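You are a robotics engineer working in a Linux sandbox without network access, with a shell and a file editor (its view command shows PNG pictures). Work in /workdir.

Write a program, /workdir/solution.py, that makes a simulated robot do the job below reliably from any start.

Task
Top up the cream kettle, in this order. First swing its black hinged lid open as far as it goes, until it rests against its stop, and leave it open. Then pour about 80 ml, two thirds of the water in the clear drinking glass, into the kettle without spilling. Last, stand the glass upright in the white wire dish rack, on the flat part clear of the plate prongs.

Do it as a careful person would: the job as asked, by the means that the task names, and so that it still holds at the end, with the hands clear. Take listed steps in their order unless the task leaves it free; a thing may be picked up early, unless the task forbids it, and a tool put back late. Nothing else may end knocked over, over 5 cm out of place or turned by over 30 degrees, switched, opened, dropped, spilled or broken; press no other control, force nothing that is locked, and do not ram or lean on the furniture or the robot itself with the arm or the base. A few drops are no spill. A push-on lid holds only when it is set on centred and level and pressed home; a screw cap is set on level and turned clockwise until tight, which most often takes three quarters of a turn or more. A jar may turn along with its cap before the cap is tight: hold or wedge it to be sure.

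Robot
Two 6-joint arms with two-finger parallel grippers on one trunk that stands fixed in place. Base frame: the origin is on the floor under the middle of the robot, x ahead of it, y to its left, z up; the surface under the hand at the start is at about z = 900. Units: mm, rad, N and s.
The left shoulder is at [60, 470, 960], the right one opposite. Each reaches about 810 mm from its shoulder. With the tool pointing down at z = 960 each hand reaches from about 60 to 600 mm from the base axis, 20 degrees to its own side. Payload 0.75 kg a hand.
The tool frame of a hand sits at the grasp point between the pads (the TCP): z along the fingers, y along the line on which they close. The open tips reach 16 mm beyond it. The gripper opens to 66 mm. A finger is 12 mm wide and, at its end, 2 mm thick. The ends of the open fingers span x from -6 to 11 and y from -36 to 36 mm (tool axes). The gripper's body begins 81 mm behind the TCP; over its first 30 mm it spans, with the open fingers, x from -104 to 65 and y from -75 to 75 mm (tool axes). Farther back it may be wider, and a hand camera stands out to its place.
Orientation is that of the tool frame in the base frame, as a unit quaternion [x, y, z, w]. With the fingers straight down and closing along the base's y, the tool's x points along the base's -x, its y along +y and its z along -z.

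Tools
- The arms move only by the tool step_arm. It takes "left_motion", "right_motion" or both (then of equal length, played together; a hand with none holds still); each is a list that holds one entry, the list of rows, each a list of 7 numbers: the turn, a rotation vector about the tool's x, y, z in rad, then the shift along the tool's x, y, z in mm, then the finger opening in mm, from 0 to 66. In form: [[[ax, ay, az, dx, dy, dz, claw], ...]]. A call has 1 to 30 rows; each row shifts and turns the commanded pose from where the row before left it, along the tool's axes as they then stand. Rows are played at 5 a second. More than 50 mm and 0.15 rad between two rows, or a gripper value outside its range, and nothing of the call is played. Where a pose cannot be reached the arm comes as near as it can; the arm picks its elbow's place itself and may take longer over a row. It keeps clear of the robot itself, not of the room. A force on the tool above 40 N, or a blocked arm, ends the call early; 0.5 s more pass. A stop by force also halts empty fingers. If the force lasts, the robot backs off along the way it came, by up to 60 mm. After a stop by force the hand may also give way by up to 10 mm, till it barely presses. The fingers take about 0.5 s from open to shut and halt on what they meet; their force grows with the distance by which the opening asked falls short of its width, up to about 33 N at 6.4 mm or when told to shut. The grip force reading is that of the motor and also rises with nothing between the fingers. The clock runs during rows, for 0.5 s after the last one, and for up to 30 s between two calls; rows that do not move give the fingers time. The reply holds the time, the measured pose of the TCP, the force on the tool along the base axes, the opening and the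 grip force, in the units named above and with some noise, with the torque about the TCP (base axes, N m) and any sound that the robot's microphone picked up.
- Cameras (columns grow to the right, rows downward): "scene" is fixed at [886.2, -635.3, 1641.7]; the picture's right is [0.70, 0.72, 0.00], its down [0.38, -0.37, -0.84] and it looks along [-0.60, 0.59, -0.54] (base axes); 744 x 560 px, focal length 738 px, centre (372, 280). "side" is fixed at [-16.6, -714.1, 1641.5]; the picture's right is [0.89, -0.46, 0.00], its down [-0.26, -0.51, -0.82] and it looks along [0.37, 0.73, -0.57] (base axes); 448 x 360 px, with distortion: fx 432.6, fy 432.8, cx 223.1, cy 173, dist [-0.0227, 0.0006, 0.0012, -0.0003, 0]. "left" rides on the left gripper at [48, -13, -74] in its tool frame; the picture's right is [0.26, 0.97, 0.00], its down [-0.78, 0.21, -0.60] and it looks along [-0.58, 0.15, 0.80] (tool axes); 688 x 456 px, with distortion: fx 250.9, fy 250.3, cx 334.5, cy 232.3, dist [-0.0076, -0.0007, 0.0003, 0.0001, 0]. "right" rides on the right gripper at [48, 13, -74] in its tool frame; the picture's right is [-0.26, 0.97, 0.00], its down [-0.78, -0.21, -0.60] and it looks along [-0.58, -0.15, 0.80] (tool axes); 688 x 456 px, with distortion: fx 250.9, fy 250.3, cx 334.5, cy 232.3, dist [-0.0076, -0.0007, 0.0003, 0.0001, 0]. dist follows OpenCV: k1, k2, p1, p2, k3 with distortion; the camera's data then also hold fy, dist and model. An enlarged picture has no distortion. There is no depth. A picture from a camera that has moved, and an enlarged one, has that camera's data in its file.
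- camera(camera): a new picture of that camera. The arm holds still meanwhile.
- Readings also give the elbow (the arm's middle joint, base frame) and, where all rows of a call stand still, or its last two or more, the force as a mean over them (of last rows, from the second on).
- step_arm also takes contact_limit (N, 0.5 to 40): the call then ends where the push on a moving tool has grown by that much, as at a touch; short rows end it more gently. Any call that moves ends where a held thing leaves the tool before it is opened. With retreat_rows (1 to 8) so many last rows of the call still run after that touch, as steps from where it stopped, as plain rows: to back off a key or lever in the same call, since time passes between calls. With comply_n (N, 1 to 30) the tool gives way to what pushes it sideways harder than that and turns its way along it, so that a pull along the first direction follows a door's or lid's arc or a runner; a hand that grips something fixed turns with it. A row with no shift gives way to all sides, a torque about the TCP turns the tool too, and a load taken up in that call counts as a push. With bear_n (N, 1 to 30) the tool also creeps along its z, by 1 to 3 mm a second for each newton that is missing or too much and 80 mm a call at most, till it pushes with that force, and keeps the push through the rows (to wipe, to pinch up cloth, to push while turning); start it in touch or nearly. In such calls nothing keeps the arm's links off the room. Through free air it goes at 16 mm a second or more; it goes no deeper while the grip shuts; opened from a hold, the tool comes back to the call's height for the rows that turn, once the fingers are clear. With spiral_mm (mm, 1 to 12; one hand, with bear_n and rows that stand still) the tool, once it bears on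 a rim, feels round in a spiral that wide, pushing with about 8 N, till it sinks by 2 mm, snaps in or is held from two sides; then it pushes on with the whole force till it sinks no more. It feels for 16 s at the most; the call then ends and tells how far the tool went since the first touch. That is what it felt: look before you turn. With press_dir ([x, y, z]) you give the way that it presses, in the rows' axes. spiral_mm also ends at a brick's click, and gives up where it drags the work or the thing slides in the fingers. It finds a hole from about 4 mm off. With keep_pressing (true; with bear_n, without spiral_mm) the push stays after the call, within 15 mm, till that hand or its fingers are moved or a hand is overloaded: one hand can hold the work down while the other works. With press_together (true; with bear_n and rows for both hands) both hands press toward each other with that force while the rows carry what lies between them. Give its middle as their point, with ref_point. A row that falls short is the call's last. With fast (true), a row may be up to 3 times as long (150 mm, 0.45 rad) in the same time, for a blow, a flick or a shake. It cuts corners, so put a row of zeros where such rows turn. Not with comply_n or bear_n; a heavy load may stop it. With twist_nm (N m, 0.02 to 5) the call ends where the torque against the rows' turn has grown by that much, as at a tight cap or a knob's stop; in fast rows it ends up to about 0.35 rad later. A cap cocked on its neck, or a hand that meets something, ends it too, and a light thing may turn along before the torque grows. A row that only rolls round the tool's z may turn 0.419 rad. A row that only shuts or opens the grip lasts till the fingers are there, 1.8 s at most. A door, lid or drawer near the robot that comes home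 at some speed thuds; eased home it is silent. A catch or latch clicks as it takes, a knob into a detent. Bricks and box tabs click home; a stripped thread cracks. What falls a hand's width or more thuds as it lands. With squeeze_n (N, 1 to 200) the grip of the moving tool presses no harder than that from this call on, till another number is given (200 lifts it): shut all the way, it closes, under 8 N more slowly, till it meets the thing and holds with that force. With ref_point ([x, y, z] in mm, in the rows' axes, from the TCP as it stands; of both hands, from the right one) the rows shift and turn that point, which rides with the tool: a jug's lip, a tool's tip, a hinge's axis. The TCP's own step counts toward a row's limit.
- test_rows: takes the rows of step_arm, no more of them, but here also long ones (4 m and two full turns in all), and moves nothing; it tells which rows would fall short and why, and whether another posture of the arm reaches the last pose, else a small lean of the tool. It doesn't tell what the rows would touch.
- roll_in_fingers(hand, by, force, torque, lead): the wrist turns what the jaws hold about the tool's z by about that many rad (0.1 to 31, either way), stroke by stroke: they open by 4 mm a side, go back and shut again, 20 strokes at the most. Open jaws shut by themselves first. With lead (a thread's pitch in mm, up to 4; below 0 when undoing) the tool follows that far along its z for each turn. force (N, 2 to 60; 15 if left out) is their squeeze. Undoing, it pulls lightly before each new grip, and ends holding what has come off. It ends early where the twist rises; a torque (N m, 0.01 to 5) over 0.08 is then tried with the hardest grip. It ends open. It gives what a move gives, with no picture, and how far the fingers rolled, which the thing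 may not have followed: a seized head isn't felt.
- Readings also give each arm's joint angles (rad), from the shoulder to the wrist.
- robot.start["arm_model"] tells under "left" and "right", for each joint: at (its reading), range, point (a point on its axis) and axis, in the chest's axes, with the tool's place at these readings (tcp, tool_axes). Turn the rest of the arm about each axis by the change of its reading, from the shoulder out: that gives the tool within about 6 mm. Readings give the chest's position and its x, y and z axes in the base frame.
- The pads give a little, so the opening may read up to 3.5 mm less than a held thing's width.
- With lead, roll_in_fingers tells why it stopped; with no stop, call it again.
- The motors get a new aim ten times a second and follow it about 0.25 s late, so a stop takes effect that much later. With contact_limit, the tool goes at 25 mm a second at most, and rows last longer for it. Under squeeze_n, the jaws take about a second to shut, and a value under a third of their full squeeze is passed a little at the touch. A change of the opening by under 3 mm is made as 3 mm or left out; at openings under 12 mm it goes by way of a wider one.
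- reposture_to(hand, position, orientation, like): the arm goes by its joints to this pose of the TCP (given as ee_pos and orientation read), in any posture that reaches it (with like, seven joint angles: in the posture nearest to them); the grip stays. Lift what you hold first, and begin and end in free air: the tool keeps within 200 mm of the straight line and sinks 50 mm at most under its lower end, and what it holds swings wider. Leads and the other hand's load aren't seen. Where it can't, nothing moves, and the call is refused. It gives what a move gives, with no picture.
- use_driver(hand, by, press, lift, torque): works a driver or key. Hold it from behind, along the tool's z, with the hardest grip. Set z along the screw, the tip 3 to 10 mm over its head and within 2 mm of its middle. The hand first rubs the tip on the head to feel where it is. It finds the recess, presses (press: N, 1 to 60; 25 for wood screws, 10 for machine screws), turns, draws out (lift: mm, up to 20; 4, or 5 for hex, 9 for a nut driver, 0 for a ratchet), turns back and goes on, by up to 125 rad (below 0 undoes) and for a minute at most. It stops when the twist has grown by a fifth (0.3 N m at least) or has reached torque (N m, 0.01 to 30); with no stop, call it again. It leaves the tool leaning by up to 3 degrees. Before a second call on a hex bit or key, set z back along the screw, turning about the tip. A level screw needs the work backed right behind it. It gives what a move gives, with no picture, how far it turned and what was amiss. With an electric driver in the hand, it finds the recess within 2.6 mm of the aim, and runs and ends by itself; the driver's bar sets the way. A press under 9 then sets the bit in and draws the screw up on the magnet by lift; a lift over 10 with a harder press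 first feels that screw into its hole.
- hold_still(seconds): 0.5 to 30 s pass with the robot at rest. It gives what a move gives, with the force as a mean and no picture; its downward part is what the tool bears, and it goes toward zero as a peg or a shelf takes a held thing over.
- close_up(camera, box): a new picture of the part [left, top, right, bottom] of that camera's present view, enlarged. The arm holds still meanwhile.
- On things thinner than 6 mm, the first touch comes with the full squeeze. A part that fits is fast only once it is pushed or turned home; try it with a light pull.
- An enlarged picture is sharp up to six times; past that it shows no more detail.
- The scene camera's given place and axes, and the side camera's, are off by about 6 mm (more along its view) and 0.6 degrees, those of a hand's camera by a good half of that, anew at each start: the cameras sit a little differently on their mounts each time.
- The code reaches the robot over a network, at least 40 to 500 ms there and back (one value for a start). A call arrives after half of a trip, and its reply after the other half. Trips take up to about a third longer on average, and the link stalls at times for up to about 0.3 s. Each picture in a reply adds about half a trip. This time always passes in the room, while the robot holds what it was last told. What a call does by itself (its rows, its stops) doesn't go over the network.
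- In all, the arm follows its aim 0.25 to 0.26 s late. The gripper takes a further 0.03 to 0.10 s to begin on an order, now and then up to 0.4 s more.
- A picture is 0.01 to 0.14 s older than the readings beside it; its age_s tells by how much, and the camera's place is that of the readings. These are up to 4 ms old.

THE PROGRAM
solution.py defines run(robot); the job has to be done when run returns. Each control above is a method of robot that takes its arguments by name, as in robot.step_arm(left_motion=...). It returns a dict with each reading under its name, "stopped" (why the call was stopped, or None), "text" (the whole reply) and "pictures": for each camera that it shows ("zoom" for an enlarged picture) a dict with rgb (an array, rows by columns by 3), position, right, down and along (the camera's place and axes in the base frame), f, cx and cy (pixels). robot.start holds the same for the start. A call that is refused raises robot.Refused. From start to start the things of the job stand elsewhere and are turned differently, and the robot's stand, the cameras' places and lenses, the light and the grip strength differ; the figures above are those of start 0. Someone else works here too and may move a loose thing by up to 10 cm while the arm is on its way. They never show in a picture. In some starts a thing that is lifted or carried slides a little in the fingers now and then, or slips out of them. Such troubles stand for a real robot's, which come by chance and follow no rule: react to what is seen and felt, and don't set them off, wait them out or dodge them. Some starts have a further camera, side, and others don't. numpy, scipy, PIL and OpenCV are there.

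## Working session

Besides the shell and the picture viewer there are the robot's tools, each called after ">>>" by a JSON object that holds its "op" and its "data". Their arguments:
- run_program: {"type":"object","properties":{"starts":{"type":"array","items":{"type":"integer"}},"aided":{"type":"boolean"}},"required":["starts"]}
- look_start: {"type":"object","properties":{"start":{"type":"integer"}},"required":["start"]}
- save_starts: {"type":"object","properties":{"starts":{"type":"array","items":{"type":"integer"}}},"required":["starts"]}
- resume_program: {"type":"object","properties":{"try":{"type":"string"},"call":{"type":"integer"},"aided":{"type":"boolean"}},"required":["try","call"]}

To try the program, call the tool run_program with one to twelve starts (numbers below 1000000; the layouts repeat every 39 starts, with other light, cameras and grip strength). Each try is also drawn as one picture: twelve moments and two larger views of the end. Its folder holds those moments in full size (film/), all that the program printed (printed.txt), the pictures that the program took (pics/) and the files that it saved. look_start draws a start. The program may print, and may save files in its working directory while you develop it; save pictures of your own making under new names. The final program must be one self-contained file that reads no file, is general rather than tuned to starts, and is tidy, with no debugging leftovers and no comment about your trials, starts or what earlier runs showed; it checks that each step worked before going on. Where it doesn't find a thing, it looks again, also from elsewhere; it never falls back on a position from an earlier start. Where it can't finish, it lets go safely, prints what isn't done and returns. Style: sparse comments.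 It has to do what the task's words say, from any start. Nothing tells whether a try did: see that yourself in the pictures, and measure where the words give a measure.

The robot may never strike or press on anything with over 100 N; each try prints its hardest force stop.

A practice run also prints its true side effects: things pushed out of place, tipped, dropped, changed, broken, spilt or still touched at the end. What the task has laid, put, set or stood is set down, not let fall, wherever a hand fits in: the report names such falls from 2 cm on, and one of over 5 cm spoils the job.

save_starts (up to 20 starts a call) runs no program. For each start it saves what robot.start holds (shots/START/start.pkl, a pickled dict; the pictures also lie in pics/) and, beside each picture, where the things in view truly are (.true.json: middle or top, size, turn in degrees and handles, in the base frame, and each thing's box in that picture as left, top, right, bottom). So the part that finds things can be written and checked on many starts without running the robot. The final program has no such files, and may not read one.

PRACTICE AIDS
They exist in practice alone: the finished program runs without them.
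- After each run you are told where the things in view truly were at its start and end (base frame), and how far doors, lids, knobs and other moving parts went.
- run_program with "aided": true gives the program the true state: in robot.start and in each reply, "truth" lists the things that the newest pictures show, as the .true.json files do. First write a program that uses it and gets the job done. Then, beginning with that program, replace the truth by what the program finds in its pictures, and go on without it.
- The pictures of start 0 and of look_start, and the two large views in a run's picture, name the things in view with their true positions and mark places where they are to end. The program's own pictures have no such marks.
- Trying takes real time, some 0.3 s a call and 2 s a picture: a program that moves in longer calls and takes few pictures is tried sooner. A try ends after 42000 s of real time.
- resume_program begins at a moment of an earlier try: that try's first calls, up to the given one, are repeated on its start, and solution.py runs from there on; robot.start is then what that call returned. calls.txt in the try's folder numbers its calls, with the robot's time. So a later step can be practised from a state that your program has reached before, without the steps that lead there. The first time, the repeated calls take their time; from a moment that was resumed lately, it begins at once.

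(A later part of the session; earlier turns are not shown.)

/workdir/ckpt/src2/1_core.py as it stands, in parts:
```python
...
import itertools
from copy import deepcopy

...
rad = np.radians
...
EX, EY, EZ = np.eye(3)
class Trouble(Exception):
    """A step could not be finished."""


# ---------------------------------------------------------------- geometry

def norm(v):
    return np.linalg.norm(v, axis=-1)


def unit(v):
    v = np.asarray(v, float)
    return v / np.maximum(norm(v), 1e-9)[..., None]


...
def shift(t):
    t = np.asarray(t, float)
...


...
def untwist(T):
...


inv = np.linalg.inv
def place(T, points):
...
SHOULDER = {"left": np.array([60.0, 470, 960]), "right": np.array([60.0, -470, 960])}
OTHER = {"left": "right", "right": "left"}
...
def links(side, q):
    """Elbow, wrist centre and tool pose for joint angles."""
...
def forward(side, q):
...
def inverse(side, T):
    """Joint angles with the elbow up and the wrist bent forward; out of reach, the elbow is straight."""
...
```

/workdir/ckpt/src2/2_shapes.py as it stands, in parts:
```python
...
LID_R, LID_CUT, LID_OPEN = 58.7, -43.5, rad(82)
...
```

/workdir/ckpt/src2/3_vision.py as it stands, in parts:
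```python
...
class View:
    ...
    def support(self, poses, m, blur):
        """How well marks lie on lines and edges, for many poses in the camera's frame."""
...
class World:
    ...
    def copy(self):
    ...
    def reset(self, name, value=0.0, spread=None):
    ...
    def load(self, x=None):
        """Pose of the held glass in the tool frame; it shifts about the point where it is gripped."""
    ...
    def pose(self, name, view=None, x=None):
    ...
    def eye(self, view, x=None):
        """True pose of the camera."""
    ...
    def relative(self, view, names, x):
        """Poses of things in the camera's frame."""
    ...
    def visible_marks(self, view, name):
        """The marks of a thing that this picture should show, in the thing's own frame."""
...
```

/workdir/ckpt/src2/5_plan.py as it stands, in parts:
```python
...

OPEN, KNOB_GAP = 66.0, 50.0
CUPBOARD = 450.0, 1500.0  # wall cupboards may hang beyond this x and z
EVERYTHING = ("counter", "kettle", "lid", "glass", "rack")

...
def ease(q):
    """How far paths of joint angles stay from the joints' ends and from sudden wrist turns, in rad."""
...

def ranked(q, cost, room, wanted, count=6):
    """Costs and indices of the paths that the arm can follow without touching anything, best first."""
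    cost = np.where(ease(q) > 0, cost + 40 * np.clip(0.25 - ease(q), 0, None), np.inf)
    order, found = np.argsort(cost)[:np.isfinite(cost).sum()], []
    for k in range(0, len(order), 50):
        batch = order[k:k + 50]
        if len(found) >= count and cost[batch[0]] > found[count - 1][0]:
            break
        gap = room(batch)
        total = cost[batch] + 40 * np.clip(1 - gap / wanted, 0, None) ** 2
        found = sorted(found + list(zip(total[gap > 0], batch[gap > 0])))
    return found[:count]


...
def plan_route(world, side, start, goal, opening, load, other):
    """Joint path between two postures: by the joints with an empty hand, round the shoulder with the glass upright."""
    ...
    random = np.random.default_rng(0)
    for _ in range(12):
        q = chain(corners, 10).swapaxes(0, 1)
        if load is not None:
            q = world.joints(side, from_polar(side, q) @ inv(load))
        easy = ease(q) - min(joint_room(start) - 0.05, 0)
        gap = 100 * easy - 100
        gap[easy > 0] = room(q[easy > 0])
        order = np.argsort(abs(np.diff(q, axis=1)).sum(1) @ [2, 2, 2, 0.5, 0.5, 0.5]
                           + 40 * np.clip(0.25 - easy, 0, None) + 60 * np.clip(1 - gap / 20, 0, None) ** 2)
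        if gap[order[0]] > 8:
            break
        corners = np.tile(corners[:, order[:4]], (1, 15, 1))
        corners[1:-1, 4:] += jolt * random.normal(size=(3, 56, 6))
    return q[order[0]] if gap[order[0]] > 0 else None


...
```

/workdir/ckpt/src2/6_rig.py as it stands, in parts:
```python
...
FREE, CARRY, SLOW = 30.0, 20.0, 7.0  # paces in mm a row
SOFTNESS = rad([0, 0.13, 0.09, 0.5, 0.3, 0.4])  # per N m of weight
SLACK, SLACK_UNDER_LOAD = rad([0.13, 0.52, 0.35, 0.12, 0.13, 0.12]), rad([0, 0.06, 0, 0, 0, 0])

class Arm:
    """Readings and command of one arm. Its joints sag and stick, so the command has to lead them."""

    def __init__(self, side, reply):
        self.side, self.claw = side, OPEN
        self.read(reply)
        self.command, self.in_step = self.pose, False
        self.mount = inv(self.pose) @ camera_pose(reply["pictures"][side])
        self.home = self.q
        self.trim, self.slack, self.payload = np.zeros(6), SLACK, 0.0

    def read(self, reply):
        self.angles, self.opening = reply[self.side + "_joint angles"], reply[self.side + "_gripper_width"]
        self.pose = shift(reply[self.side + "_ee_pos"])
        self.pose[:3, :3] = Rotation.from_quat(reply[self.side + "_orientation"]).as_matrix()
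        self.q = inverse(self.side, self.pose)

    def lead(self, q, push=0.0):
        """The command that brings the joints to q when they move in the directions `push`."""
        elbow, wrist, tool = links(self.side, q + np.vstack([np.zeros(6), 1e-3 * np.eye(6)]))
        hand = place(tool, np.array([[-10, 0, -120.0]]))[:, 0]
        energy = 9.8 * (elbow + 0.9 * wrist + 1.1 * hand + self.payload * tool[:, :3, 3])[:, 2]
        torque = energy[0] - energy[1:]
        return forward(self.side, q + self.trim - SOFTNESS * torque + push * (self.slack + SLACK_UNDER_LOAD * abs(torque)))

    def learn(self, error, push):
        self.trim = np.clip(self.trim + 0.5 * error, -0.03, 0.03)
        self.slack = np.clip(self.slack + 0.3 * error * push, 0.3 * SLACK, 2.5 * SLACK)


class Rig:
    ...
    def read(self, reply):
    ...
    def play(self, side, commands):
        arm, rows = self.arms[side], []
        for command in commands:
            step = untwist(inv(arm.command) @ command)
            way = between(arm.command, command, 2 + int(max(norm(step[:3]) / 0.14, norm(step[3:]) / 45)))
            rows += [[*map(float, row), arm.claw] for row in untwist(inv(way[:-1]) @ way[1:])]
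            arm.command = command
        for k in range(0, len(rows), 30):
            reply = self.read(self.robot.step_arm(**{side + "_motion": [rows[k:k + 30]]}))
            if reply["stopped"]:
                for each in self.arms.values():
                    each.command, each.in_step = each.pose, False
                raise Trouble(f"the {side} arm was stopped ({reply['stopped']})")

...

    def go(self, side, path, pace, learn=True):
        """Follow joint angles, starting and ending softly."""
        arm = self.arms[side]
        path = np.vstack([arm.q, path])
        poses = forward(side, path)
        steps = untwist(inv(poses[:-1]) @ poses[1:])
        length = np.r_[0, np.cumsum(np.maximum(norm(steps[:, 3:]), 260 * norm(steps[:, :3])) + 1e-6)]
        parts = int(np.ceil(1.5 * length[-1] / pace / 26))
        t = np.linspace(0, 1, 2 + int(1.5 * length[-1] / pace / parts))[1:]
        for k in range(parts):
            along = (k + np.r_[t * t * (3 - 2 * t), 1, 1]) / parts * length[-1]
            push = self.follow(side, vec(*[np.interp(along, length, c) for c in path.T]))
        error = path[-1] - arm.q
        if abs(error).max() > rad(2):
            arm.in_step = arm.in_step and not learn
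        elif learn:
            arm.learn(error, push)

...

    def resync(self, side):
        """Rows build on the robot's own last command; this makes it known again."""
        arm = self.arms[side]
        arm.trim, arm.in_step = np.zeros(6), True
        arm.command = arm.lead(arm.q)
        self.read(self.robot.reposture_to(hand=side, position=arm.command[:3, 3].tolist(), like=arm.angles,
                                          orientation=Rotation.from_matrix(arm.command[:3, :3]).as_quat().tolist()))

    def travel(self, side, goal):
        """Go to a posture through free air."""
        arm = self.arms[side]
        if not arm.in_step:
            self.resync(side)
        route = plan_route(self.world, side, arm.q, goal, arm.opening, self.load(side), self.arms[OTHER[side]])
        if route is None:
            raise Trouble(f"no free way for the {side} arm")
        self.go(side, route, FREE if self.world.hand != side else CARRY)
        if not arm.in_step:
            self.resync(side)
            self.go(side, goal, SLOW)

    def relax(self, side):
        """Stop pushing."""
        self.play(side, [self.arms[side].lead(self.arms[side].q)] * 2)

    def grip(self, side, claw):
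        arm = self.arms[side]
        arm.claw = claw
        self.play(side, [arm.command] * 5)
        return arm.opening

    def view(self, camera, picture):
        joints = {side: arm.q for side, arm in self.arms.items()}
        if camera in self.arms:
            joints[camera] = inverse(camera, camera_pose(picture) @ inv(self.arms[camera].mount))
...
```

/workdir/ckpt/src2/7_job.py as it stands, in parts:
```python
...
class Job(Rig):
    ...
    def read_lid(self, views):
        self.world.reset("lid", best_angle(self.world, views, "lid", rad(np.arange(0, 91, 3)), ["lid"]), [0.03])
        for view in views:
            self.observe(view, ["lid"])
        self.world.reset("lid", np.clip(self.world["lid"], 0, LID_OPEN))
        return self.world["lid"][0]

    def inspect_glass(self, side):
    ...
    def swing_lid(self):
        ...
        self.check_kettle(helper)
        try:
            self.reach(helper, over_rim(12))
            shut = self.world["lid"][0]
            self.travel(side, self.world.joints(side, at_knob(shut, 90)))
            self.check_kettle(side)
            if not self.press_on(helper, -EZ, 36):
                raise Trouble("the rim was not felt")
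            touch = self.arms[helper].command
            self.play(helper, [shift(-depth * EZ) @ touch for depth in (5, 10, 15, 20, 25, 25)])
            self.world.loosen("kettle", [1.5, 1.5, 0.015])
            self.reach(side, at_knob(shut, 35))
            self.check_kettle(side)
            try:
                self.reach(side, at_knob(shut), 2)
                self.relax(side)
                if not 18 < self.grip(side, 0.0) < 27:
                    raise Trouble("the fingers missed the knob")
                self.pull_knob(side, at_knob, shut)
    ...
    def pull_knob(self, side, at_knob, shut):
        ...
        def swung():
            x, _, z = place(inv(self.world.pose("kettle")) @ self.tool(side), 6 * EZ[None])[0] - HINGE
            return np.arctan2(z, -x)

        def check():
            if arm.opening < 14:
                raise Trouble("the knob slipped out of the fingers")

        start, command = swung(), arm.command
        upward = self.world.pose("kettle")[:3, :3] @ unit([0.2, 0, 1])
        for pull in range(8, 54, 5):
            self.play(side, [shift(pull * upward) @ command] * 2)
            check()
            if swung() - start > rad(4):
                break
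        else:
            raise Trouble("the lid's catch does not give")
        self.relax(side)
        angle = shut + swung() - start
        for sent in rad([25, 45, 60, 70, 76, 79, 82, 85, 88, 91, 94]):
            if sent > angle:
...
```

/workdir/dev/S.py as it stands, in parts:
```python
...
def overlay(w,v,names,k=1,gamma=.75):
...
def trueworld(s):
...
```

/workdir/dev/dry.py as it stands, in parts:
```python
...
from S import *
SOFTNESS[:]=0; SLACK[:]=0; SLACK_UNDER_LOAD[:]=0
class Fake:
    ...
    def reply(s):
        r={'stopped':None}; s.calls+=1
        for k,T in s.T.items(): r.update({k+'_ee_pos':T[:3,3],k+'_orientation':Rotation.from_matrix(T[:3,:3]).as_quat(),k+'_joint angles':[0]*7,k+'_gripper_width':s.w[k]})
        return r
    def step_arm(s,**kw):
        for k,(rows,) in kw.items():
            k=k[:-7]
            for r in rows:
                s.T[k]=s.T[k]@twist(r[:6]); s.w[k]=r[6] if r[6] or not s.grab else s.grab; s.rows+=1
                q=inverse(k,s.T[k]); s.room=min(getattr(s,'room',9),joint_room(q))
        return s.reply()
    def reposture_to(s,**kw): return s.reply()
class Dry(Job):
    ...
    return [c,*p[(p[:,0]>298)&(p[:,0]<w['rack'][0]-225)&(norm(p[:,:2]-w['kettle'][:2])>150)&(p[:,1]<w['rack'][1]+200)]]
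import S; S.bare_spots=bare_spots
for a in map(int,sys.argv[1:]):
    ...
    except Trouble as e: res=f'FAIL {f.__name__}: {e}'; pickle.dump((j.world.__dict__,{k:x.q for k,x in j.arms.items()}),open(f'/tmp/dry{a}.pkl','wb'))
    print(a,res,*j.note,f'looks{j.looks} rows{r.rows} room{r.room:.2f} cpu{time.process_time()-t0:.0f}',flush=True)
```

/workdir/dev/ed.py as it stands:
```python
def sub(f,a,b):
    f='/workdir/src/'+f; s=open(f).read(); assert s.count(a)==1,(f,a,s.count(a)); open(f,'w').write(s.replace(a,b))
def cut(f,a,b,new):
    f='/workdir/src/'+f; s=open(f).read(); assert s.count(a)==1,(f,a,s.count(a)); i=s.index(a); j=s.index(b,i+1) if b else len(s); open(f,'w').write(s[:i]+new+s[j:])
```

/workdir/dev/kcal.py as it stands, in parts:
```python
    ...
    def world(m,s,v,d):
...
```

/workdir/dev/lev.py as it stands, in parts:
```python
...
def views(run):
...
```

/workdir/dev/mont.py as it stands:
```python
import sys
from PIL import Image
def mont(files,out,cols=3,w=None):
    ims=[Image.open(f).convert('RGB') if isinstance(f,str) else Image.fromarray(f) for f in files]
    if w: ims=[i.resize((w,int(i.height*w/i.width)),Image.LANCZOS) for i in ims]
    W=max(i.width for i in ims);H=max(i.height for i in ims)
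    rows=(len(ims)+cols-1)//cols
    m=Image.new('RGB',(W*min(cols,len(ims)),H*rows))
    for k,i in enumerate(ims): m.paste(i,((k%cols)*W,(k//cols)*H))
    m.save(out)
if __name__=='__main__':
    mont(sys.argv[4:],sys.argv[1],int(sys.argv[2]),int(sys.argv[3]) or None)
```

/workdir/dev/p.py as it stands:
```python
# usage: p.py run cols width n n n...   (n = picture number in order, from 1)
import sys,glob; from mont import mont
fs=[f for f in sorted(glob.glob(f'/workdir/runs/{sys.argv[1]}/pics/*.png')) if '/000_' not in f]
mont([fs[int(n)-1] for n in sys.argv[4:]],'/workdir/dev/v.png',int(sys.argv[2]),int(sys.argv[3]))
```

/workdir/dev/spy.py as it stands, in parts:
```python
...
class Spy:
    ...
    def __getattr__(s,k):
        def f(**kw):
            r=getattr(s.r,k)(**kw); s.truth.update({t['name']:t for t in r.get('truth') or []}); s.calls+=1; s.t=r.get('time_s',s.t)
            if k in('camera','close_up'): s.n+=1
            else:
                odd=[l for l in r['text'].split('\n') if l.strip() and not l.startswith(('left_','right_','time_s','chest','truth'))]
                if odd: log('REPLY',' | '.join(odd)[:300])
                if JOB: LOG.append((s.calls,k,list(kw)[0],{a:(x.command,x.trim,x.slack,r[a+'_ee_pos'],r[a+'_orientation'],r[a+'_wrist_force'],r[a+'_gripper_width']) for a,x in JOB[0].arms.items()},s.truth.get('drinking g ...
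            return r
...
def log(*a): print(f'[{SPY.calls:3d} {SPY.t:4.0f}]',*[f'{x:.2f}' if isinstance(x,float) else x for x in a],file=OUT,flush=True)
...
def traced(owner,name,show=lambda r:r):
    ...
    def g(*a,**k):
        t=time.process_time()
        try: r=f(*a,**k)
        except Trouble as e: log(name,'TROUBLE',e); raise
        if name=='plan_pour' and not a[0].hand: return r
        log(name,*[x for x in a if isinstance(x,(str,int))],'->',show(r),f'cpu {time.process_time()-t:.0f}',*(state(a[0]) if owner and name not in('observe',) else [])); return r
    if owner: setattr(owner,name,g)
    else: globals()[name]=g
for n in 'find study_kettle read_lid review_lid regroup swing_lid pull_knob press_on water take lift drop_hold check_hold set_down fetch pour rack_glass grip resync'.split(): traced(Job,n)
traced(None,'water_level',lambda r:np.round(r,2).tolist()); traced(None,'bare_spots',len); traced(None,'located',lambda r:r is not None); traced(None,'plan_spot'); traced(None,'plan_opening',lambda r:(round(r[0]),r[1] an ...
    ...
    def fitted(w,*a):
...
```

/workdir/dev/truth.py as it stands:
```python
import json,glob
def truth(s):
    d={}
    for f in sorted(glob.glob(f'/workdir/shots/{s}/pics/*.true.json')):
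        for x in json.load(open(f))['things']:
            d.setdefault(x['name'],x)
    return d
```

```bash
cd /workdir; cat > dev/ph2.py <<'E'
import sys,pickle,numpy as np,glob
np.set_printoptions(precision=2,suppress=True,linewidth=220)
ns={}
exec(''.join(open(f).read() for f in sorted(glob.glob('/workdir/src/*.py'))),ns)
globals().update(ns)
from scipy.optimize import least_squares
def jac(side,q):
    T=forward(side,q+np.vstack([np.zeros(6),1e-4*np.eye(6)]))
    return np.column_stack([(T[1:,:3,3]-T[0,:3,3])/1000,untwist(T[1:]@inv(T[0]))[:,:3]]).T/1e-4
def grav(side,q):
    e,w,t=links(side,q+np.vstack([np.zeros(6),1e-3*np.eye(6)]))
    h=place(t,np.array([[-10,0,-120.0]]))[:,0]
    E=9.8*(e+0.9*w+1.1*h)[:,2]
    return E[0]-E[1:]
for f in sorted(glob.glob('/workdir/runs/017_*/log.pkl')):
  L=pickle.load(open(f,'rb'))
  bad={int(l[1:4]) for l in open(f[:-3]+'txt') if 'stopped in row' in l}
  for side in SHOULDER:
    D=[];skip=True
    for c,k,kw,d,g in L[0]:
        if c in bad: skip=True
        if k=='reposture_to' and False: pass
        cmd,trim,slack,p,o,F,w=d[side]
        T=shift(p);T[:3,:3]=Rotation.from_quat(o).as_matrix();q=inverse(side,T)
        if k=='reposture_to' and norm(cmd[:3,3]-p)>2 and not kw.startswith(OTHER[side]): skip=False
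        if skip or not kw.startswith(side): continue
        D.append((jac(side,q),inverse(side,cmd)-q,grav(side,q),np.array(F),q))
    if len(D)<25: continue
    J,dq,G,F,Q=map(np.array,zip(*D))
    def pred(x):
        K=np.array([x[0],x[1],x[2],x[3],x[3],x[3]])
        tau=-(K*np.degrees(dq)+G*np.array([1,x[5],x[6],1,x[7],1]))
        return np.linalg.solve(J@J.transpose(0,2,1)+x[4]**2*np.eye(6),J@tau[...,None])[:,:3,0]
    r=least_squares(lambda x:(pred(x)-F).ravel(),[3,4,4,1,.03,1,1,1],loss='soft_l1')
    print(f.split('/')[-2],side,len(D),r.x,'rms',np.sqrt(np.mean(r.fun**2)).round(1),'med',np.median(abs(r.fun)).round(1),'F rms',F.std().round(1))
E
python dev/ph2.py
```

```text
017_start1 left 30 [ 0.98  1.03  1.56 -1.15  0.03  0.41  0.34  5.06] rms 3.8 med 1.6 F rms 5.8
017_start13 left 76 [ 2.56  3.5   1.03 -1.55  0.    0.42  0.12  1.12] rms 6.5 med 2.8 F rms 12.2
017_start13 right 75 [21.69 14.27 75.9   6.19 -0.75  1.12  4.09  6.  ] rms 3.7 med 2.0 F rms 6.6
017_start17 left 88 [ 2.01  2.77  4.37 -0.54  0.1   0.21  0.53  0.86] rms 4.6 med 2.1 F rms 7.1
017_start17 right 33 [ 6.44  2.59  5.04 -2.59 -0.04  0.42  0.5   1.81] rms 6.2 med 3.1 F rms 9.2
017_start23 left 105 [ 1.84  2.84  5.08 -0.35  0.06  0.34  0.3   0.48] rms 5.9 med 2.4 F rms 10.8
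017_start23 right 63 [ 1.69  2.76  3.96 -0.3   0.04  0.28  0.4  -0.06] rms 3.9 med 1.4 F rms 9.3
017_start28 left 75 [ 2.62  2.85  6.49 -0.07  0.11  0.25  0.59  0.54] rms 4.5 med 2.4 F rms 8.6
017_start3 left 106 [ 3.38  2.72  3.14  0.06 -0.07  0.31  0.1   0.47] rms 6.8 med 2.7 F rms 9.8
017_start3 right 29 [ 4.93  4.77 10.29 -1.26  0.22  0.49  0.73 -0.22] rms 2.5 med 1.4 F rms 6.3
017_start4 left 59 [ 1.21  2.9   3.35 -0.67  0.06  0.44  0.31  0.88] rms 7.3 med 3.4 F rms 10.9
017_start4 right 50 [ 1.74  2.11  3.14 -0.73  0.05  0.28  0.28  0.22] rms 4.7 med 1.8 F rms 8.4
017_start6 left 91 [ 1.26  3.1   3.55 -0.01 -0.09  0.36  0.22 -0.11] rms 7.1 med 2.6 F rms 9.7
```

```bash
cd /workdir/dev; python - <<'E'
s=open('dry.py').read()
s=s.replace("""q=inverse(k,s.T[k]); s.room""","""q=inverse(k,s.T[k]); s.phantom(k,q); s.room""")
s=s.replace("""    def reposture_to""","""    def phantom(s,k,q):
        last,push=s.__dict__.setdefault('fr'+k,[q,np.zeros(6)]); push=np.clip(push+(q-last)/rad(.15),-1,1); setattr(s,'fr'+k,[q,push])
        W=links(k,q+np.vstack([np.zeros(6),1e-4*np.eye(6)]))[1]; J=((W[1:4]-W[0])/.1).T
        F=norm(np.linalg.solve(J@J.T+.035**2*np.eye(3),J@(push[:3]*[.6,3.2,2.3])))
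        import traceback
        n=[f.name for f in traceback.extract_stack()]; tag=[x for x in n if x in('swing_lid','pour','take','set_down','rack_glass','look_from','find')]; tag=(tag[-1][:4] if tag else '?')+'T'*('travel' in n)
        P=s.__dict__.setdefault('ph',{}); P[tag]=max(P.get(tag,(0,0)),(round(F),round(np.degrees(q[2]))))
    def reposture_to""")
s=s.replace("""f'looks{j.looks}""","""*[f'{k}={v[0]}@{v[1]}' for k,v in r.ph.items() if v[0]>=30],f'looks{j.looks}""")
open('dry.py','w').write(s)
E
(python dry.py 13 17 28 3 4 23 6 0 > /tmp/a.txt &  python dry.py 1 2 5 7 8 9 10 11 > /tmp/b.txt; wait); cat /tmp/a.txt /tmp/b.txt; python - <<'E'
from truth import truth
for s in range(39):
    t=truth(s); print(s,[round(v) for v in t['dish rack']['centre'][:2]],t['dish rack'].get('yaw'),end=' | ')
E
```

```text
Poured 80 of 120 ml.
13 ok lid:l l(15,62) pour:l c17 d-75 e45 l(60,77) swin=38@44 pourT=35@49 pour=32@54 set_T=33@51 rackT=33@52 rack=41@39 looks4 rows950 room0.18 cpu19
Poured 80 of 120 ml.
17 ok lid:r l(32,56) pour:l c9 d-75 e18 l(55,88) swinT=33@51 swin=31@56 rackT=31@56 rack=42@39 looks4 rows868 room0.18 cpu17
Poured 80 of 120 ml.
28 ok lid:l l(15,62) pour:l c13 d60 e30 l(55,88) swin=30@58 pourT=30@58 pour=32@54 rackT=35@48 rack=50@28 looks4 rows938 room0.04 cpu16
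Poured 80 of 120 ml.
3 ok lid:l l(15,62) pour:l c14 d-60 e30 l(60,77) swin=37@46 pourT=33@51 pour=37@45 set_T=33@52 rackT=41@40 rack=39@42 looks4 rows979 room0.18 cpu26
Poured 80 of 120 ml.
4 ok lid:l r(25,57) pour:r c10 d45 e8 l(60,77) lookT=35@49 swin=38@44 take=30@58 pourT=37@46 pour=37@46 set_T=36@47 set_=30@58 rackT=34@50 rack=39@43 looks4 rows970 room0.18 cpu16
Poured 80 of 120 ml.
23 ok lid:l l(50,88) r(25,57) pour:r c8 d45 e8 l(60,77) lookT=32@54 swin=39@43 take=30@58 set_T=32@54 set_=30@58 pourT=31@56 rackT=32@54 rack=37@45 looks4 rows1081 room0.05 cpu23
Poured 80 of 120 ml.
6 ok lid:l l(15,62) pour:l c23 d75 e45 l(60,77) swinT=30@58 swin=30@58 pourT=45@35 pour=45@35 set_T=44@36 rackT=41@40 rack=39@42 looks4 rows909 room0.17 cpu28
Poured 80 of 120 ml.
0 ok lid:r l(32,56) pour:l c8 d-45 e8 l(60,77) pourT=33@52 pour=33@52 set_T=33@52 rackT=34@51 rack=39@43 looks4 rows935 room0.18 cpu21
Poured 80 of 120 ml.
1 ok lid:r l(25,57) pour:l c9 d-45 e8 l(60,77) swinT=36@47 swin=37@46 rackT=41@40 rack=39@42 looks4 rows808 room0.18 cpu19
Poured 80 of 120 ml.
2 ok lid:r l(32,56) pour:l c8 d-45 e8 l(60,77) pourT=31@55 pour=31@56 rackT=32@54 rack=37@45 looks4 rows886 room0.18 cpu22
Poured 80 of 120 ml.
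5 ok lid:r l(20,58) pour:l c10 d-60 e18 l(60,77) swinT=31@56 swin=30@58 pourT=41@40 pour=41@40 set_T=40@41 rackT=41@41 rack=39@43 looks4 rows914 room0.12 cpu25
Poured 80 of 120 ml.
7 ok lid:l l(15,62) pour:l c14 d-60 e30 l(60,77) swinT=36@47 swin=39@43 pour=30@58 rackT=41@40 rack=39@42 looks4 rows837 room0.18 cpu26
Poured 80 of 120 ml.
8 ok lid:l l(15,62) pour:l c14 d-60 e30 l(60,77) swinT=41@40 swin=37@45 pourT=37@45 pour=32@54 set_T=36@46 rackT=33@52 rack=41@40 looks4 rows881 room0.18 cpu25
Poured 80 of 120 ml.
9 ok lid:r l(25,57) pour:l c10 d-60 e18 l(60,77) swinT=34@51 swin=36@47 pourT=41@40 pour=37@46 set_T=37@46 rackT=32@54 rack=37@45 looks4 rows831 room0.18 cpu20
Poured 80 of 120 ml.
10 ok lid:l l(15,62) pour:l c24 d75 e45 l(60,77) swin=31@56 pourT=48@31 pour=48@32 set_T=48@31 rackT=41@40 rack=39@42 looks4 rows926 room0.08 cpu24
Poured 80 of 120 ml.
11 ok lid:r l(32,56) pour:l c8 d-45 e8 l(60,77) swinT=30@58 swin=32@54 rackT=41@40 rack=39@42 looks4 rows859 room0.18 cpu22Traceback (most recent call last):
  File "<stdin>", line 3, in <module>
KeyError: 'dish rack'
```

```bash
cd /workdir/dev; python - <<'E'
from ed import *
sub('5_plan.py','''def ranked(q, cost, room, wanted, count=6):
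    """Costs and indices of the paths that the arm can follow without touching anything, best first."""
    cost = np.where(ease(q) > 0, cost + 40 * np.clip(0.25 - ease(q), 0, None), np.inf)
''','''def strain(q):
    """Cost of a nearly straight elbow, at which the joints' friction reads as a force that stops the arm."""
    return 3 * (np.clip(STRETCHED - q[..., 2], 0, None) / rad(10)) ** 2


def ranked(q, cost, room, wanted, count=6):
    """Costs and indices of the paths that the arm can follow without touching anything, best first."""
    cost = np.where(ease(q) > 0, cost + 40 * np.clip(0.25 - ease(q), 0, None) + strain(q).max(-1), np.inf)
''')
sub('5_plan.py','''OPEN, KNOB_GAP = 66.0, 50.0
''','''OPEN, KNOB_GAP = 66.0, 50.0
STRETCHED = rad(66)
''')
sub('5_plan.py','''        order = np.argsort(abs(np.diff(q, axis=1)).sum(1) @ [2, 2, 2, 0.5, 0.5, 0.5]
''','''        order = np.argsort(abs(np.diff(q, axis=1)).sum(1) @ [2, 2, 2, 0.5, 0.5, 0.5] + strain(q).max(-1)
''')
s=open('dry.py').read().replace("import S; S.bare_spots=bare_spots","import S; S.bare_spots=bare_spots; S.print=lambda *a:None"); open('dry.py','w').write(s)
E
cat S.py | head -30; (python dry.py 13 17 28 3 4 23 6 0 > /tmp/a.txt &  python dry.py 1 2 5 7 8 9 10 11 > /tmp/b.txt; wait); cat /tmp/a.txt /tmp/b.txt; python - <<'E'
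from S import *
for s in range(39):
    t=trueworld(s); print(s,np.round(t['rack'][:2]).astype(int),end=' ')
E
```

```text
import glob,pickle,json,time,sys
sys.path.insert(0,'/workdir/dev')
for _f in sorted(glob.glob('/workdir/src/*.py')): exec(compile(open(_f).read(),_f,'exec'))
from truth import truth
from mont import mont
np.set_printoptions(precision=2,suppress=True,linewidth=170)
def ee(r,s):
    T=shift(r[s+'_ee_pos']); T[:3,:3]=Rotation.from_quat(r[s+'_orientation']).as_matrix(); return T
def myq(side,r): return inverse(side,ee(r,side))
def sview(st,cam,pic=None): return View(cam,pic or st['pictures'][cam],{s:myq(s,st) for s in SHOULDER},{s:st[s+'_gripper_width'] for s in SHOULDER})
def start(s): return pickle.load(open(f'/workdir/shots/{s}/start.pkl','rb'))
def loadpic(f):
    p=json.load(open(f+'.json')); p['rgb']=cv2.imread(f+'.png')[:,:,::-1].copy(); return p
def overlay(w,v,names,k=1,gamma=.75):
    im=cv2.resize((255*(v.rgb/255)**gamma).astype(np.uint8),None,fx=k,fy=k,interpolation=cv2.INTER_CUBIC)
    for n in names:
        m=w.visible_marks(v,n); T=w.relative(v,[n],w.x)[0]
        for u in (v.pixels(place(T,m[:,:3]))+.5)*k-.5:
            if abs(u).max()<5000: cv2.circle(im,(int(round(u[0])),int(round(u[1]))),1,(255,0,0) if n!='lid' else (0,255,0),-1)
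    return im
def trueworld(s):
    t=truth(s); a=rad(t['kettle']['yaw']); c=np.array(t['kettle lid']['centre'][:2])-3*np.array([np.cos(a),np.sin(a)])
    r=t['rack']['top'] if 'rack' in t else [595,t['mug']['centre'][1]+635,0]
    return dict(kettle=np.r_[c,a],glass=np.array(t['drinking glass']['centre'][:2]),rack=np.array([r[0]+83,r[1],0]))
def tworld(s):
    w=World()
    for k,v in trueworld(s).items(): w.reset(k,v)
    return w
13 ok lid:l l(15,62) pour:l c22 d-75 e45 l(55,88) swin=30@58 pour=32@54 looks4 rows937 room0.18 cpu23
17 ok lid:r l(32,56) pour:l c9 d-75 e18 l(48,93) rack=32@54 looks4 rows851 room0.18 cpu16
28 ok lid:l l(15,62) pour:l c19 d60 e30 l(48,93) pourT=30@58 pour=32@54 rack=38@43 looks4 rows930 room0.18 cpu18
3 ok lid:l l(15,62) pour:l c23 d-75 e45 l(60,77) looks4 rows939 room0.18 cpu28
4 ok lid:l r(20,58) pour:r c10 d60 e18 l(60,77) swin=34@50 pourT=35@49 set_T=42@38 rack=32@54 looks4 rows968 room0.18 cpu15
23 ok lid:l l(50,88) r(20,58) pour:r c8 d45 e8 l(60,77) pourT=44@36 looks4 rows1099 room0.15 cpu21
6 ok lid:l l(50,88) r(15,62) pour:r c9 d45 e8 l(60,77) pourT=32@54 looks4 rows1087 room0.18 cpu19
0 ok lid:r l(32,56) pour:l c9 d-75 e18 l(60,77) rack=32@54 looks4 rows889 room0.18 cpu21
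1 ok lid:r l(32,56) pour:l c9 d-75 e18 l(60,77) looks4 rows847 room0.18 cpu19
2 ok lid:r l(25,57) pour:l c9 d-45 e8 l(60,77) looks4 rows848 room0.18 cpu20
5 ok lid:r l(20,58) pour:l c13 d-60 e18 l(60,77) pourT=31@56 set_T=31@56 looks4 rows901 room0.00 cpu23
7 ok lid:l l(15,62) pour:l c16 d-60 e30 l(60,77) pour=30@58 looks4 rows863 room0.18 cpu26
8 ok lid:l l(15,62) pour:l c19 d-60 e30 l(55,88) pourT=32@54 pour=32@54 set_T=32@54 looks4 rows802 room0.18 cpu24
9 ok lid:r l(20,58) pour:l c11 d-60 e18 l(60,77) pourT=33@51 set_T=34@50 looks4 rows830 room0.18 cpu19
10 ok lid:l l(50,88) r(32,56) pour:r c8 d45 e8 l(60,77) looks4 rows1062 room0.18 cpu19
11 ok lid:r l(32,56) pour:l c8 d-45 e8 l(60,77) looks4 rows866 room0.18 cpu21
0 [678 210] 1 [678 310] 2 [678 260] 3 [678 310] 4 [678 210] 5 [678 360] 6 [678 310] 7 [678 310] 8 [728 360] 9 [678 260] 10 [678 310] 11 [678 310] 12 [678 310] 13 [678 110] 14 [678 310] 15 [678 310] 16 [678 260] 17 [778 310] 18 [678 310] 19 [678 210] 20 [728 260] 21 [678 310] 22 [678 310] 23 [678 260] 24 [678 310] 25 [728 360] 26 [678 360] 27 [678 310] 28 [778 210] 29 [678 210] 30 [678 360] 31 [728 260] 32 [678 260] 33 [678 360] 34 [678 260] 35 [678 310] 36 [678 310] 37 [678 310] 38 [728 260] 
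```

```bash
cd /workdir/dev; cat lev.py | head -30; cat > t1.py <<'E'
from S import *
from lev import views
V=[x for x in views('017_start13')]
print(len(V),type(V[0]),[type(a) for a in V[0]])
E
python t1.py
```

```text
from S import *
def views(run):
    LOG,V=pickle.load(open(f'/workdir/runs/{run}/log.pkl','rb'))
    fs=[f[:-4] for f in sorted(glob.glob(f'/workdir/runs/{run}/pics/*.png')) if '/000_' not in f]
    for n,tag,cam,j,o,wd,tr in V:
        w=World(); w.__dict__.update(wd); yield n,tag,View(cam,loadpic(fs[n-1]),j,o),w,tr
if __name__=='__main__':
  ims=[]
  for n,tag,v,w,tr in views('006_start0'):
    if tag=='level':
        w.loosen('glass',[2,2]); w,sh=w.fitted(v,['glass']); print(sh,w['glass'],tr['drinking glass']['centre'])
        T=w.relative(v,['glass'],w.x)[0]; eye=inv(T)[:3,3]; a=bearing(eye)
        # unwrap: silhouette plane through the axis
        r,z=np.meshgrid(np.arange(-40,40,.125),np.arange(135,-20,-.125))
        P=vec(-r*np.sin(a),r*np.cos(a),z); im=sample(v.rgb,v.pixels(place(T,P))).copy()
        im=(255*(im/255)**.7).astype(np.uint8)
        for zz in range(0,120,10):
            y=int((135-zz)*8); cv2.line(im,(0,y),(30,y),(255,0,0)); cv2.putText(im,str(zz),(32,y+4),0,.4,(255,0,0))
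        for zz in np.arange(0,112,2):
            for s in (1,-1): cv2.circle(im,(int((40+s*np.interp(zz,GLASS_Z,GLASS_R))*8),int((135-zz)*8)),1,(255,0,0),-1)
        ims.append(im); print(np.degrees(np.arctan2(eye[2]-56,norm(eye[:2]))))
  mont(ims,'/workdir/dev/v.png',2)
67 <class 'tuple'> [<class 'int'>, <class 'str'>, <class 'S.View'>, <class 'S.World'>, <class 'dict'>]
```

```bash
cd /workdir/dev; cat > t1.py <<'E'
from S import *
from lev import views
V=[x for x in views('017_start13') if x[1]=='read_lid' and x[0] in(13,14)]
w=V[0][3]; vs=[x[2] for x in V]; print(np.degrees(w['lid']))
ims=[]
for a in (0,3,6,9):
    t=w.copy(); t.reset('lid',rad(a)); o=[]
    for v in vs:
        m,T=t.visible_marks(v,'lid'),t.relative(v,['lid'],t.x)
        blur=np.clip(np.round(4*v.f/norm(T[0,:3,3]+150*T[0,:3,2]))/2,1.5,5)
        o+=[len(m),blur,round(float(v.support(T,m,blur)[0]),2),round(float(t.fitted(v,['lid'])[1]['lid']),2)]
        if a in(0,6): ims.append(overlay(t,v,['lid']))
    print(a,o)
mont(ims,'/workdir/dev/v.png',2)
E
python t1.py
```

```text
[6.]
0 [33, np.float64(3.0), 0.11, 0.88, 22, np.float64(1.5), 0.47, 0.59]
3 [33, np.float64(3.0), -0.08, 0.71, 22, np.float64(1.5), 0.5, 0.45]
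6 [32, np.float64(3.0), -0.15, 0.54, 23, np.float64(1.5), 0.76, 0.67]
9 [62, np.float64(3.0), -0.03, 0.33, 62, np.float64(1.5), 0.14, 0.29]
```

View /workdir/dev/v.png

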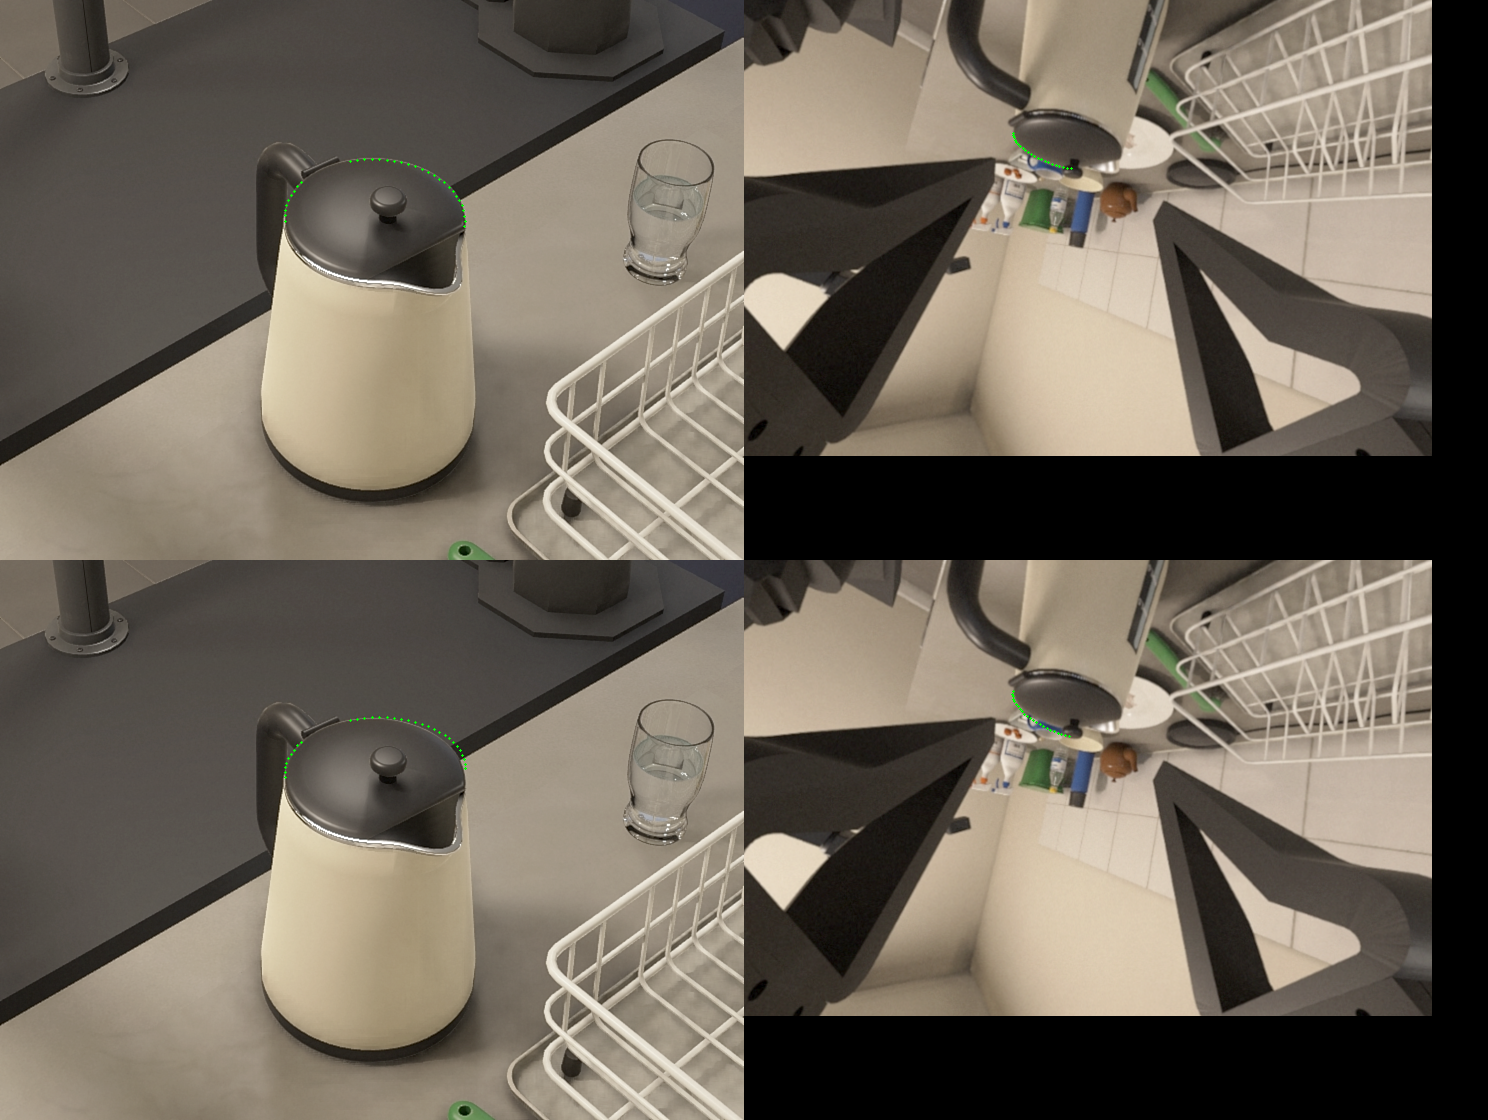

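```bash
cd /workdir/dev; python - <<'E'
from ed import *
cut('6_rig.py','SOFTNESS = ','\n\nclass Arm','''GIVE = rad([0.4, 0.33, 0.23, 1.25, 0.75, 1.0])  # of the joints, per N m
SAG = 0.4  # the share of the arm's weight that its motors don't make up for
SLACK, SLACK_UNDER_LOAD = rad([0.13, 0.52, 0.35, 0.12, 0.13, 0.12]), rad([0, 0.06, 0, 0, 0, 0])
''')
cut('6_rig.py','    def lead(self','    def learn','''    def lead(self, q, push=0.0, force=(0, 0, 0)):
        """The command that brings the joints to q when they move in the directions `push`, and bears with a force."""
        elbow, wrist, tool = links(self.side, q + np.vstack([np.zeros(6), 1e-3 * np.eye(6)]))
        hand, tip = place(tool, np.array([[-10, 0, -120.0]]))[:, 0], tool[:, :3, 3]
        energy = 9.8 * (elbow + 0.9 * wrist + 1.1 * hand + self.payload * tip)[:, 2]
        weight, effort = energy[1:] - energy[0], (tip[1:] - tip[0]) @ force
        friction = push * (self.slack + SLACK_UNDER_LOAD * abs(weight))
        return forward(self.side, q + self.trim + GIVE * (effort + SAG * weight) + friction)

''')
sub('6_rig.py','''        self.angles, self.opening = reply[self.side + "_joint angles"], reply[self.side + "_gripper_width"]
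''','''        self.angles, self.opening, self.force = (reply[self.side + key] for key in ("_joint angles", "_gripper_width", "_wrist_force"))
''')
sub('6_rig.py','''        arm, rows = self.arms[side], []
        for command in commands:''','''        arm, rows = self.arms[side], []
        if not arm.in_step:
            self.resync(side)
        for command in commands:''')
sub('6_rig.py','''raise Trouble(f"the {side} arm was stopped''','''raise Stopped(f"the {side} arm was stopped''')
sub('1_core.py','''    """A step could not be finished."""
''','''    """A step could not be finished."""


class Stopped(Trouble):
    """The robot ended a move early."""
''')
sub('6_rig.py','''    def go(self, side, path, pace, learn=True):
        """Follow joint angles, starting and ending softly."""
        arm = self.arms[side]
        path = np.vstack([arm.q, path])
''','''    def go(self, side, path, pace, learn=True):
        """Follow joint angles; a stop with the elbow nearly straight may be mere friction, so the move is taken up again."""
        arm, path = self.arms[side], np.atleast_2d(path)
        for tries_left in (3, 2, 1, 0):
            try:
                return self.sweep(side, np.vstack([arm.q, path]), pace, learn)
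            except Stopped:
                if not tries_left or arm.q[2] > STRETCHED - rad(8):
                    raise
                path, pace = path[min(norm(path - arm.q).argmin() + 1, len(path) - 1):], min(pace / 2, SLOW)

    def sweep(self, side, path, pace, learn):
        """Play a joint path, starting and ending softly."""
        arm = self.arms[side]
''')
cut('6_rig.py','    def resync','    def view','''    def resync(self, side):
        """Rows build on the robot's own last command; this makes it known again."""
        arm = self.arms[side]
        arm.trim, arm.in_step = np.zeros(6), True
        command = arm.lead(arm.q)
        with suppress(self.robot.Refused):
            self.read(self.robot.reposture_to(hand=side, position=command[:3, 3].tolist(), like=arm.angles,
                                              orientation=Rotation.from_matrix(command[:3, :3]).as_quat().tolist()))
            arm.command = command

    def travel(self, side, goal):
        """Go to a posture through free air."""
        arm = self.arms[side]
        route = plan_route(self.world, side, arm.q, goal, arm.opening, self.load(side), self.arms[OTHER[side]])
        if route is None:
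            raise Trouble(f"no free way for the {side} arm")
        self.go(side, route, FREE if self.world.hand != side else CARRY)
        if not arm.in_step:
            self.go(side, goal, SLOW)

    def bear(self, side, q, forces):
        """Push from the posture q, with one force a row."""
        self.play(side, [self.arms[side].lead(q, force=force) for force in forces])

    def relax(self, side):
        self.bear(side, self.arms[side].q, np.zeros((2, 3)))

    def grip(self, side, claw):
        arm = self.arms[side]
        arm.claw = claw
        self.play(side, [arm.command if arm.in_step else arm.lead(arm.q)] * 5)
        return arm.opening

''')
sub('1_core.py','from copy import deepcopy','from contextlib import suppress\nfrom copy import deepcopy')
sub('7_job.py','''            touch = self.arms[helper].command
            self.play(helper, [shift(-depth * EZ) @ touch for depth in (5, 10, 15, 20, 25, 25)])
''','''            self.bear(helper, self.arms[helper].q, -np.outer([10, 14, 18, 22, 22], EZ))
''')
sub('7_job.py','''        start, command = swung(), arm.command
        upward = self.world.pose("kettle")[:3, :3] @ unit([0.2, 0, 1])
        for pull in range(8, 54, 5):
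            self.play(side, [shift(pull * upward) @ command] * 2)
''','''        start, q = swung(), arm.q
        upward = self.world.pose("kettle")[:3, :3] @ unit([0.2, 0, 1])
        for pull in np.arange(7, 33, 2.5):
            self.bear(side, q, [pull * upward] * 2)
''')
sub('7_job.py','''        self.world.reset("lid", np.clip(self.world["lid"], 0, LID_OPEN))
        return self.world["lid"][0]
''','''        angle = self.world["lid"][0]
        self.world.reset("lid", np.clip(angle, 0, LID_OPEN if angle > rad(15) else rad(1.5)))  # a low lid drops shut
''')
sub('5_plan.py','''        if gap[order[0]] > 8:
            break''','''        if gap[order[0]] > 8 and strain(q[order[0]]).max() < strain(np.array([start, goal])).max() + 3:
            break''')
s=open('dry.py').read().replace("SOFTNESS[:]=0","GIVE[:]=0").replace("k+'_gripper_width':s.w[k]}","k+'_gripper_width':s.w[k],k+'_wrist_force':[0,0,0]}"); open('dry.py','w').write(s)
s=open('spy.py').read().replace("for n in 'find ","for n in 'bear find ").replace("log(name,*[x for x in a if isinstance(x,(str,int))],'->',show(r)","log(name,*[x for x in a if isinstance(x,(str,int))],'->',(a[3][-1],np.array(a[0].arms[a[1]].force),a[0].arms[a[1]].pose[:3,3]) if name=='bear' else show(r)").replace("if name=='plan_pour' and not a[0].hand: return r","if name=='plan_pour' and not a[0].hand or name=='bear' and not np.any(a[3]): return r").replace("and name not in('observe',)","and name not in('observe','bear','resync')").replace("'time_s','chest','truth'))]","'time_s','chest','truth','left joints','right joints','stops so far'))]")
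open('spy.py','w').write(s)
E
grep -n "self.force\|\.force" ../src/*.py; (python dry.py 4 23 5 14 19 > /tmp/a.txt &  python dry.py 31 34 35 9 8 > /tmp/b.txt; wait); cat /tmp/a.txt /tmp/b.txt
```

```text
../src/6_rig.py:21:        self.angles, self.opening, self.force = (reply[self.side + key] for key in ("_joint angles", "_gripper_width", "_wrist_force"))
4 ok lid:l r(20,58) pour:r c10 d60 e18 l(60,77) swin=34@50 set_T=30@58 rack=32@54 looks4 rows981 room0.18 cpu15
23 ok lid:l l(50,88) r(20,58) pour:r c8 d45 e8 l(60,77) looks4 rows1131 room0.15 cpu22
5 ok lid:r l(20,58) pour:l c13 d-60 e18 l(60,77) looks4 rows897 room0.18 cpu23
14 ok lid:l l(15,62) pour:l c43 d75 e45 l(60,77) pourT=35@49 pour=35@49 set_T=34@50 looks4 rows901 room0.18 cpu22
19 ok lid:l r(32,56) pour:r c8 d45 e8 l(60,77) swin=31@56 rack=32@54 looks4 rows984 room0.18 cpu13
31 ok lid:l l(50,88) r(20,58) pour:r c10 d-75 e18 l(55,88) lookT=30@57 swin=31@56 looks4 rows1026 room0.14 cpu18
34 ok lid:l l(50,88) r(15,62) pour:r c8 d45 e8 l(60,77) looks4 rows1060 room0.18 cpu18
35 ok lid:l l(50,88) r(15,62) pour:r c9 d45 e8 l(60,77) looks4 rows1090 room0.18 cpu20
9 ok lid:r l(20,58) pour:l c11 d-60 e18 l(60,77) looks4 rows847 room0.18 cpu18
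8 ok lid:l l(15,62) pour:l c19 d-60 e30 l(55,88) pourT=32@54 pour=32@54 set_T=32@54 looks4 rows801 room0.18 cpu23
```

```bash
cd /workdir; grep -v "REPLY" runs/017_start1/log.txt | cut -c1-160 | head -50; cd dev; python p.py 017_start1 3 500 1 2 3 4 5 6 7 8 9
```

```text
[  0    0]   see 0 left survey fingers 0.97
[  0    0]   see 0 right survey fingers 0.94
[  2    2] resync left -> None cpu 0 K [-410.  -20.] 90 lid -0.00 0 G [-415. -157.] [415.0, 157.0, 956.0] 0
[  4    5]   see 2 left search_views fingers 0.94
[  4    5] located rack -> True cpu 5
[  4    5] located body 0 -> True cpu 1
[  4    5] located glass 0 -> False cpu 1
[  5    5] located glass 0 -> False cpu 2
[  6    5] located glass 0 -> False cpu 2
[  7    5] located glass 0 -> False cpu 2
[  9   23] resync right -> None cpu 0 K [ 7. -2.] 90 lid -0.00 0 G [-415. -157.] [415.0, 157.0, 956.0] 0
[ 11   27]   see 6 right search_views rack 0.74 kettle 0.43 fingers 0.92
[ 11   27] located glass 0 -> False cpu 2
[ 12   27] located glass 0 -> False cpu 2
[ 13   27] located glass 0 -> False cpu 2
[ 14   27] located glass 0 -> False cpu 2
[ 17   46]   see 10 left search_views rack 0.79 kettle 0.56 fingers 0.91
[ 17   46] located glass 0 -> False cpu 2
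[ 18   46] located glass 0 -> False cpu 2
[ 19   46] located glass 0 -> False cpu 2
[ 20   46] located glass 0 -> False cpu 2
[ 22   61]   see 14 left search_views rack 0.78 kettle 0.28! fingers 0.91
[ 22   61] located glass 0 -> False cpu 2
[ 23   61] located glass 0 -> False cpu 2
[ 24   61] located glass 0 -> False cpu 2
[ 25   61] located glass 0 -> False cpu 2
[ 28   79]   see 18 right search_views rack 0.72 kettle 0.57 fingers 0.86
[ 28   79] located glass 0 -> False cpu 2
[ 29   79] located glass 0 -> False cpu 2
[ 30   79] located glass 0 -> False cpu 3
[ 31   79] located glass 0 -> False cpu 3
[ 31   79] find TROUBLE could not find the glass
[ 32   95] regroup -> None cpu 0 K [ 1. -4.] 91 lid -0.00 0 G [-415. -157.] [415.0, 157.0, 956.0] 0
[ 32   95]   see 0 left survey fingers 0.98
[ 32   95]   see 0 right survey fingers 0.94
[ 35   98]   see 23 left search_views fingers 0.94
[ 35   98] located rack -> True cpu 2
[ 35   98] located body 0 -> True cpu 1
[ 35   98] located glass 0 -> False cpu 1
[ 36   98] located glass 0 -> False cpu 1
[ 37   98] located glass 0 -> False cpu 1
[ 38   98] located glass 0 -> False cpu 1
[ 41  115]   see 27 right search_views rack 0.74 kettle 0.43 fingers 0.92
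[ 41  115] located glass 0 -> False cpu 2
[ 42  115] located glass 0 -> False cpu 2
[ 43  115] located glass 0 -> False cpu 2
[ 44  115] located glass 0 -> False cpu 2
[ 47  132]   see 31 left search_views rack 0.79 kettle 0.53 fingers 0.88
[ 47  132] located glass 0 -> False cpu 2
[ 48  132] located glass 0 -> False cpu 2
```

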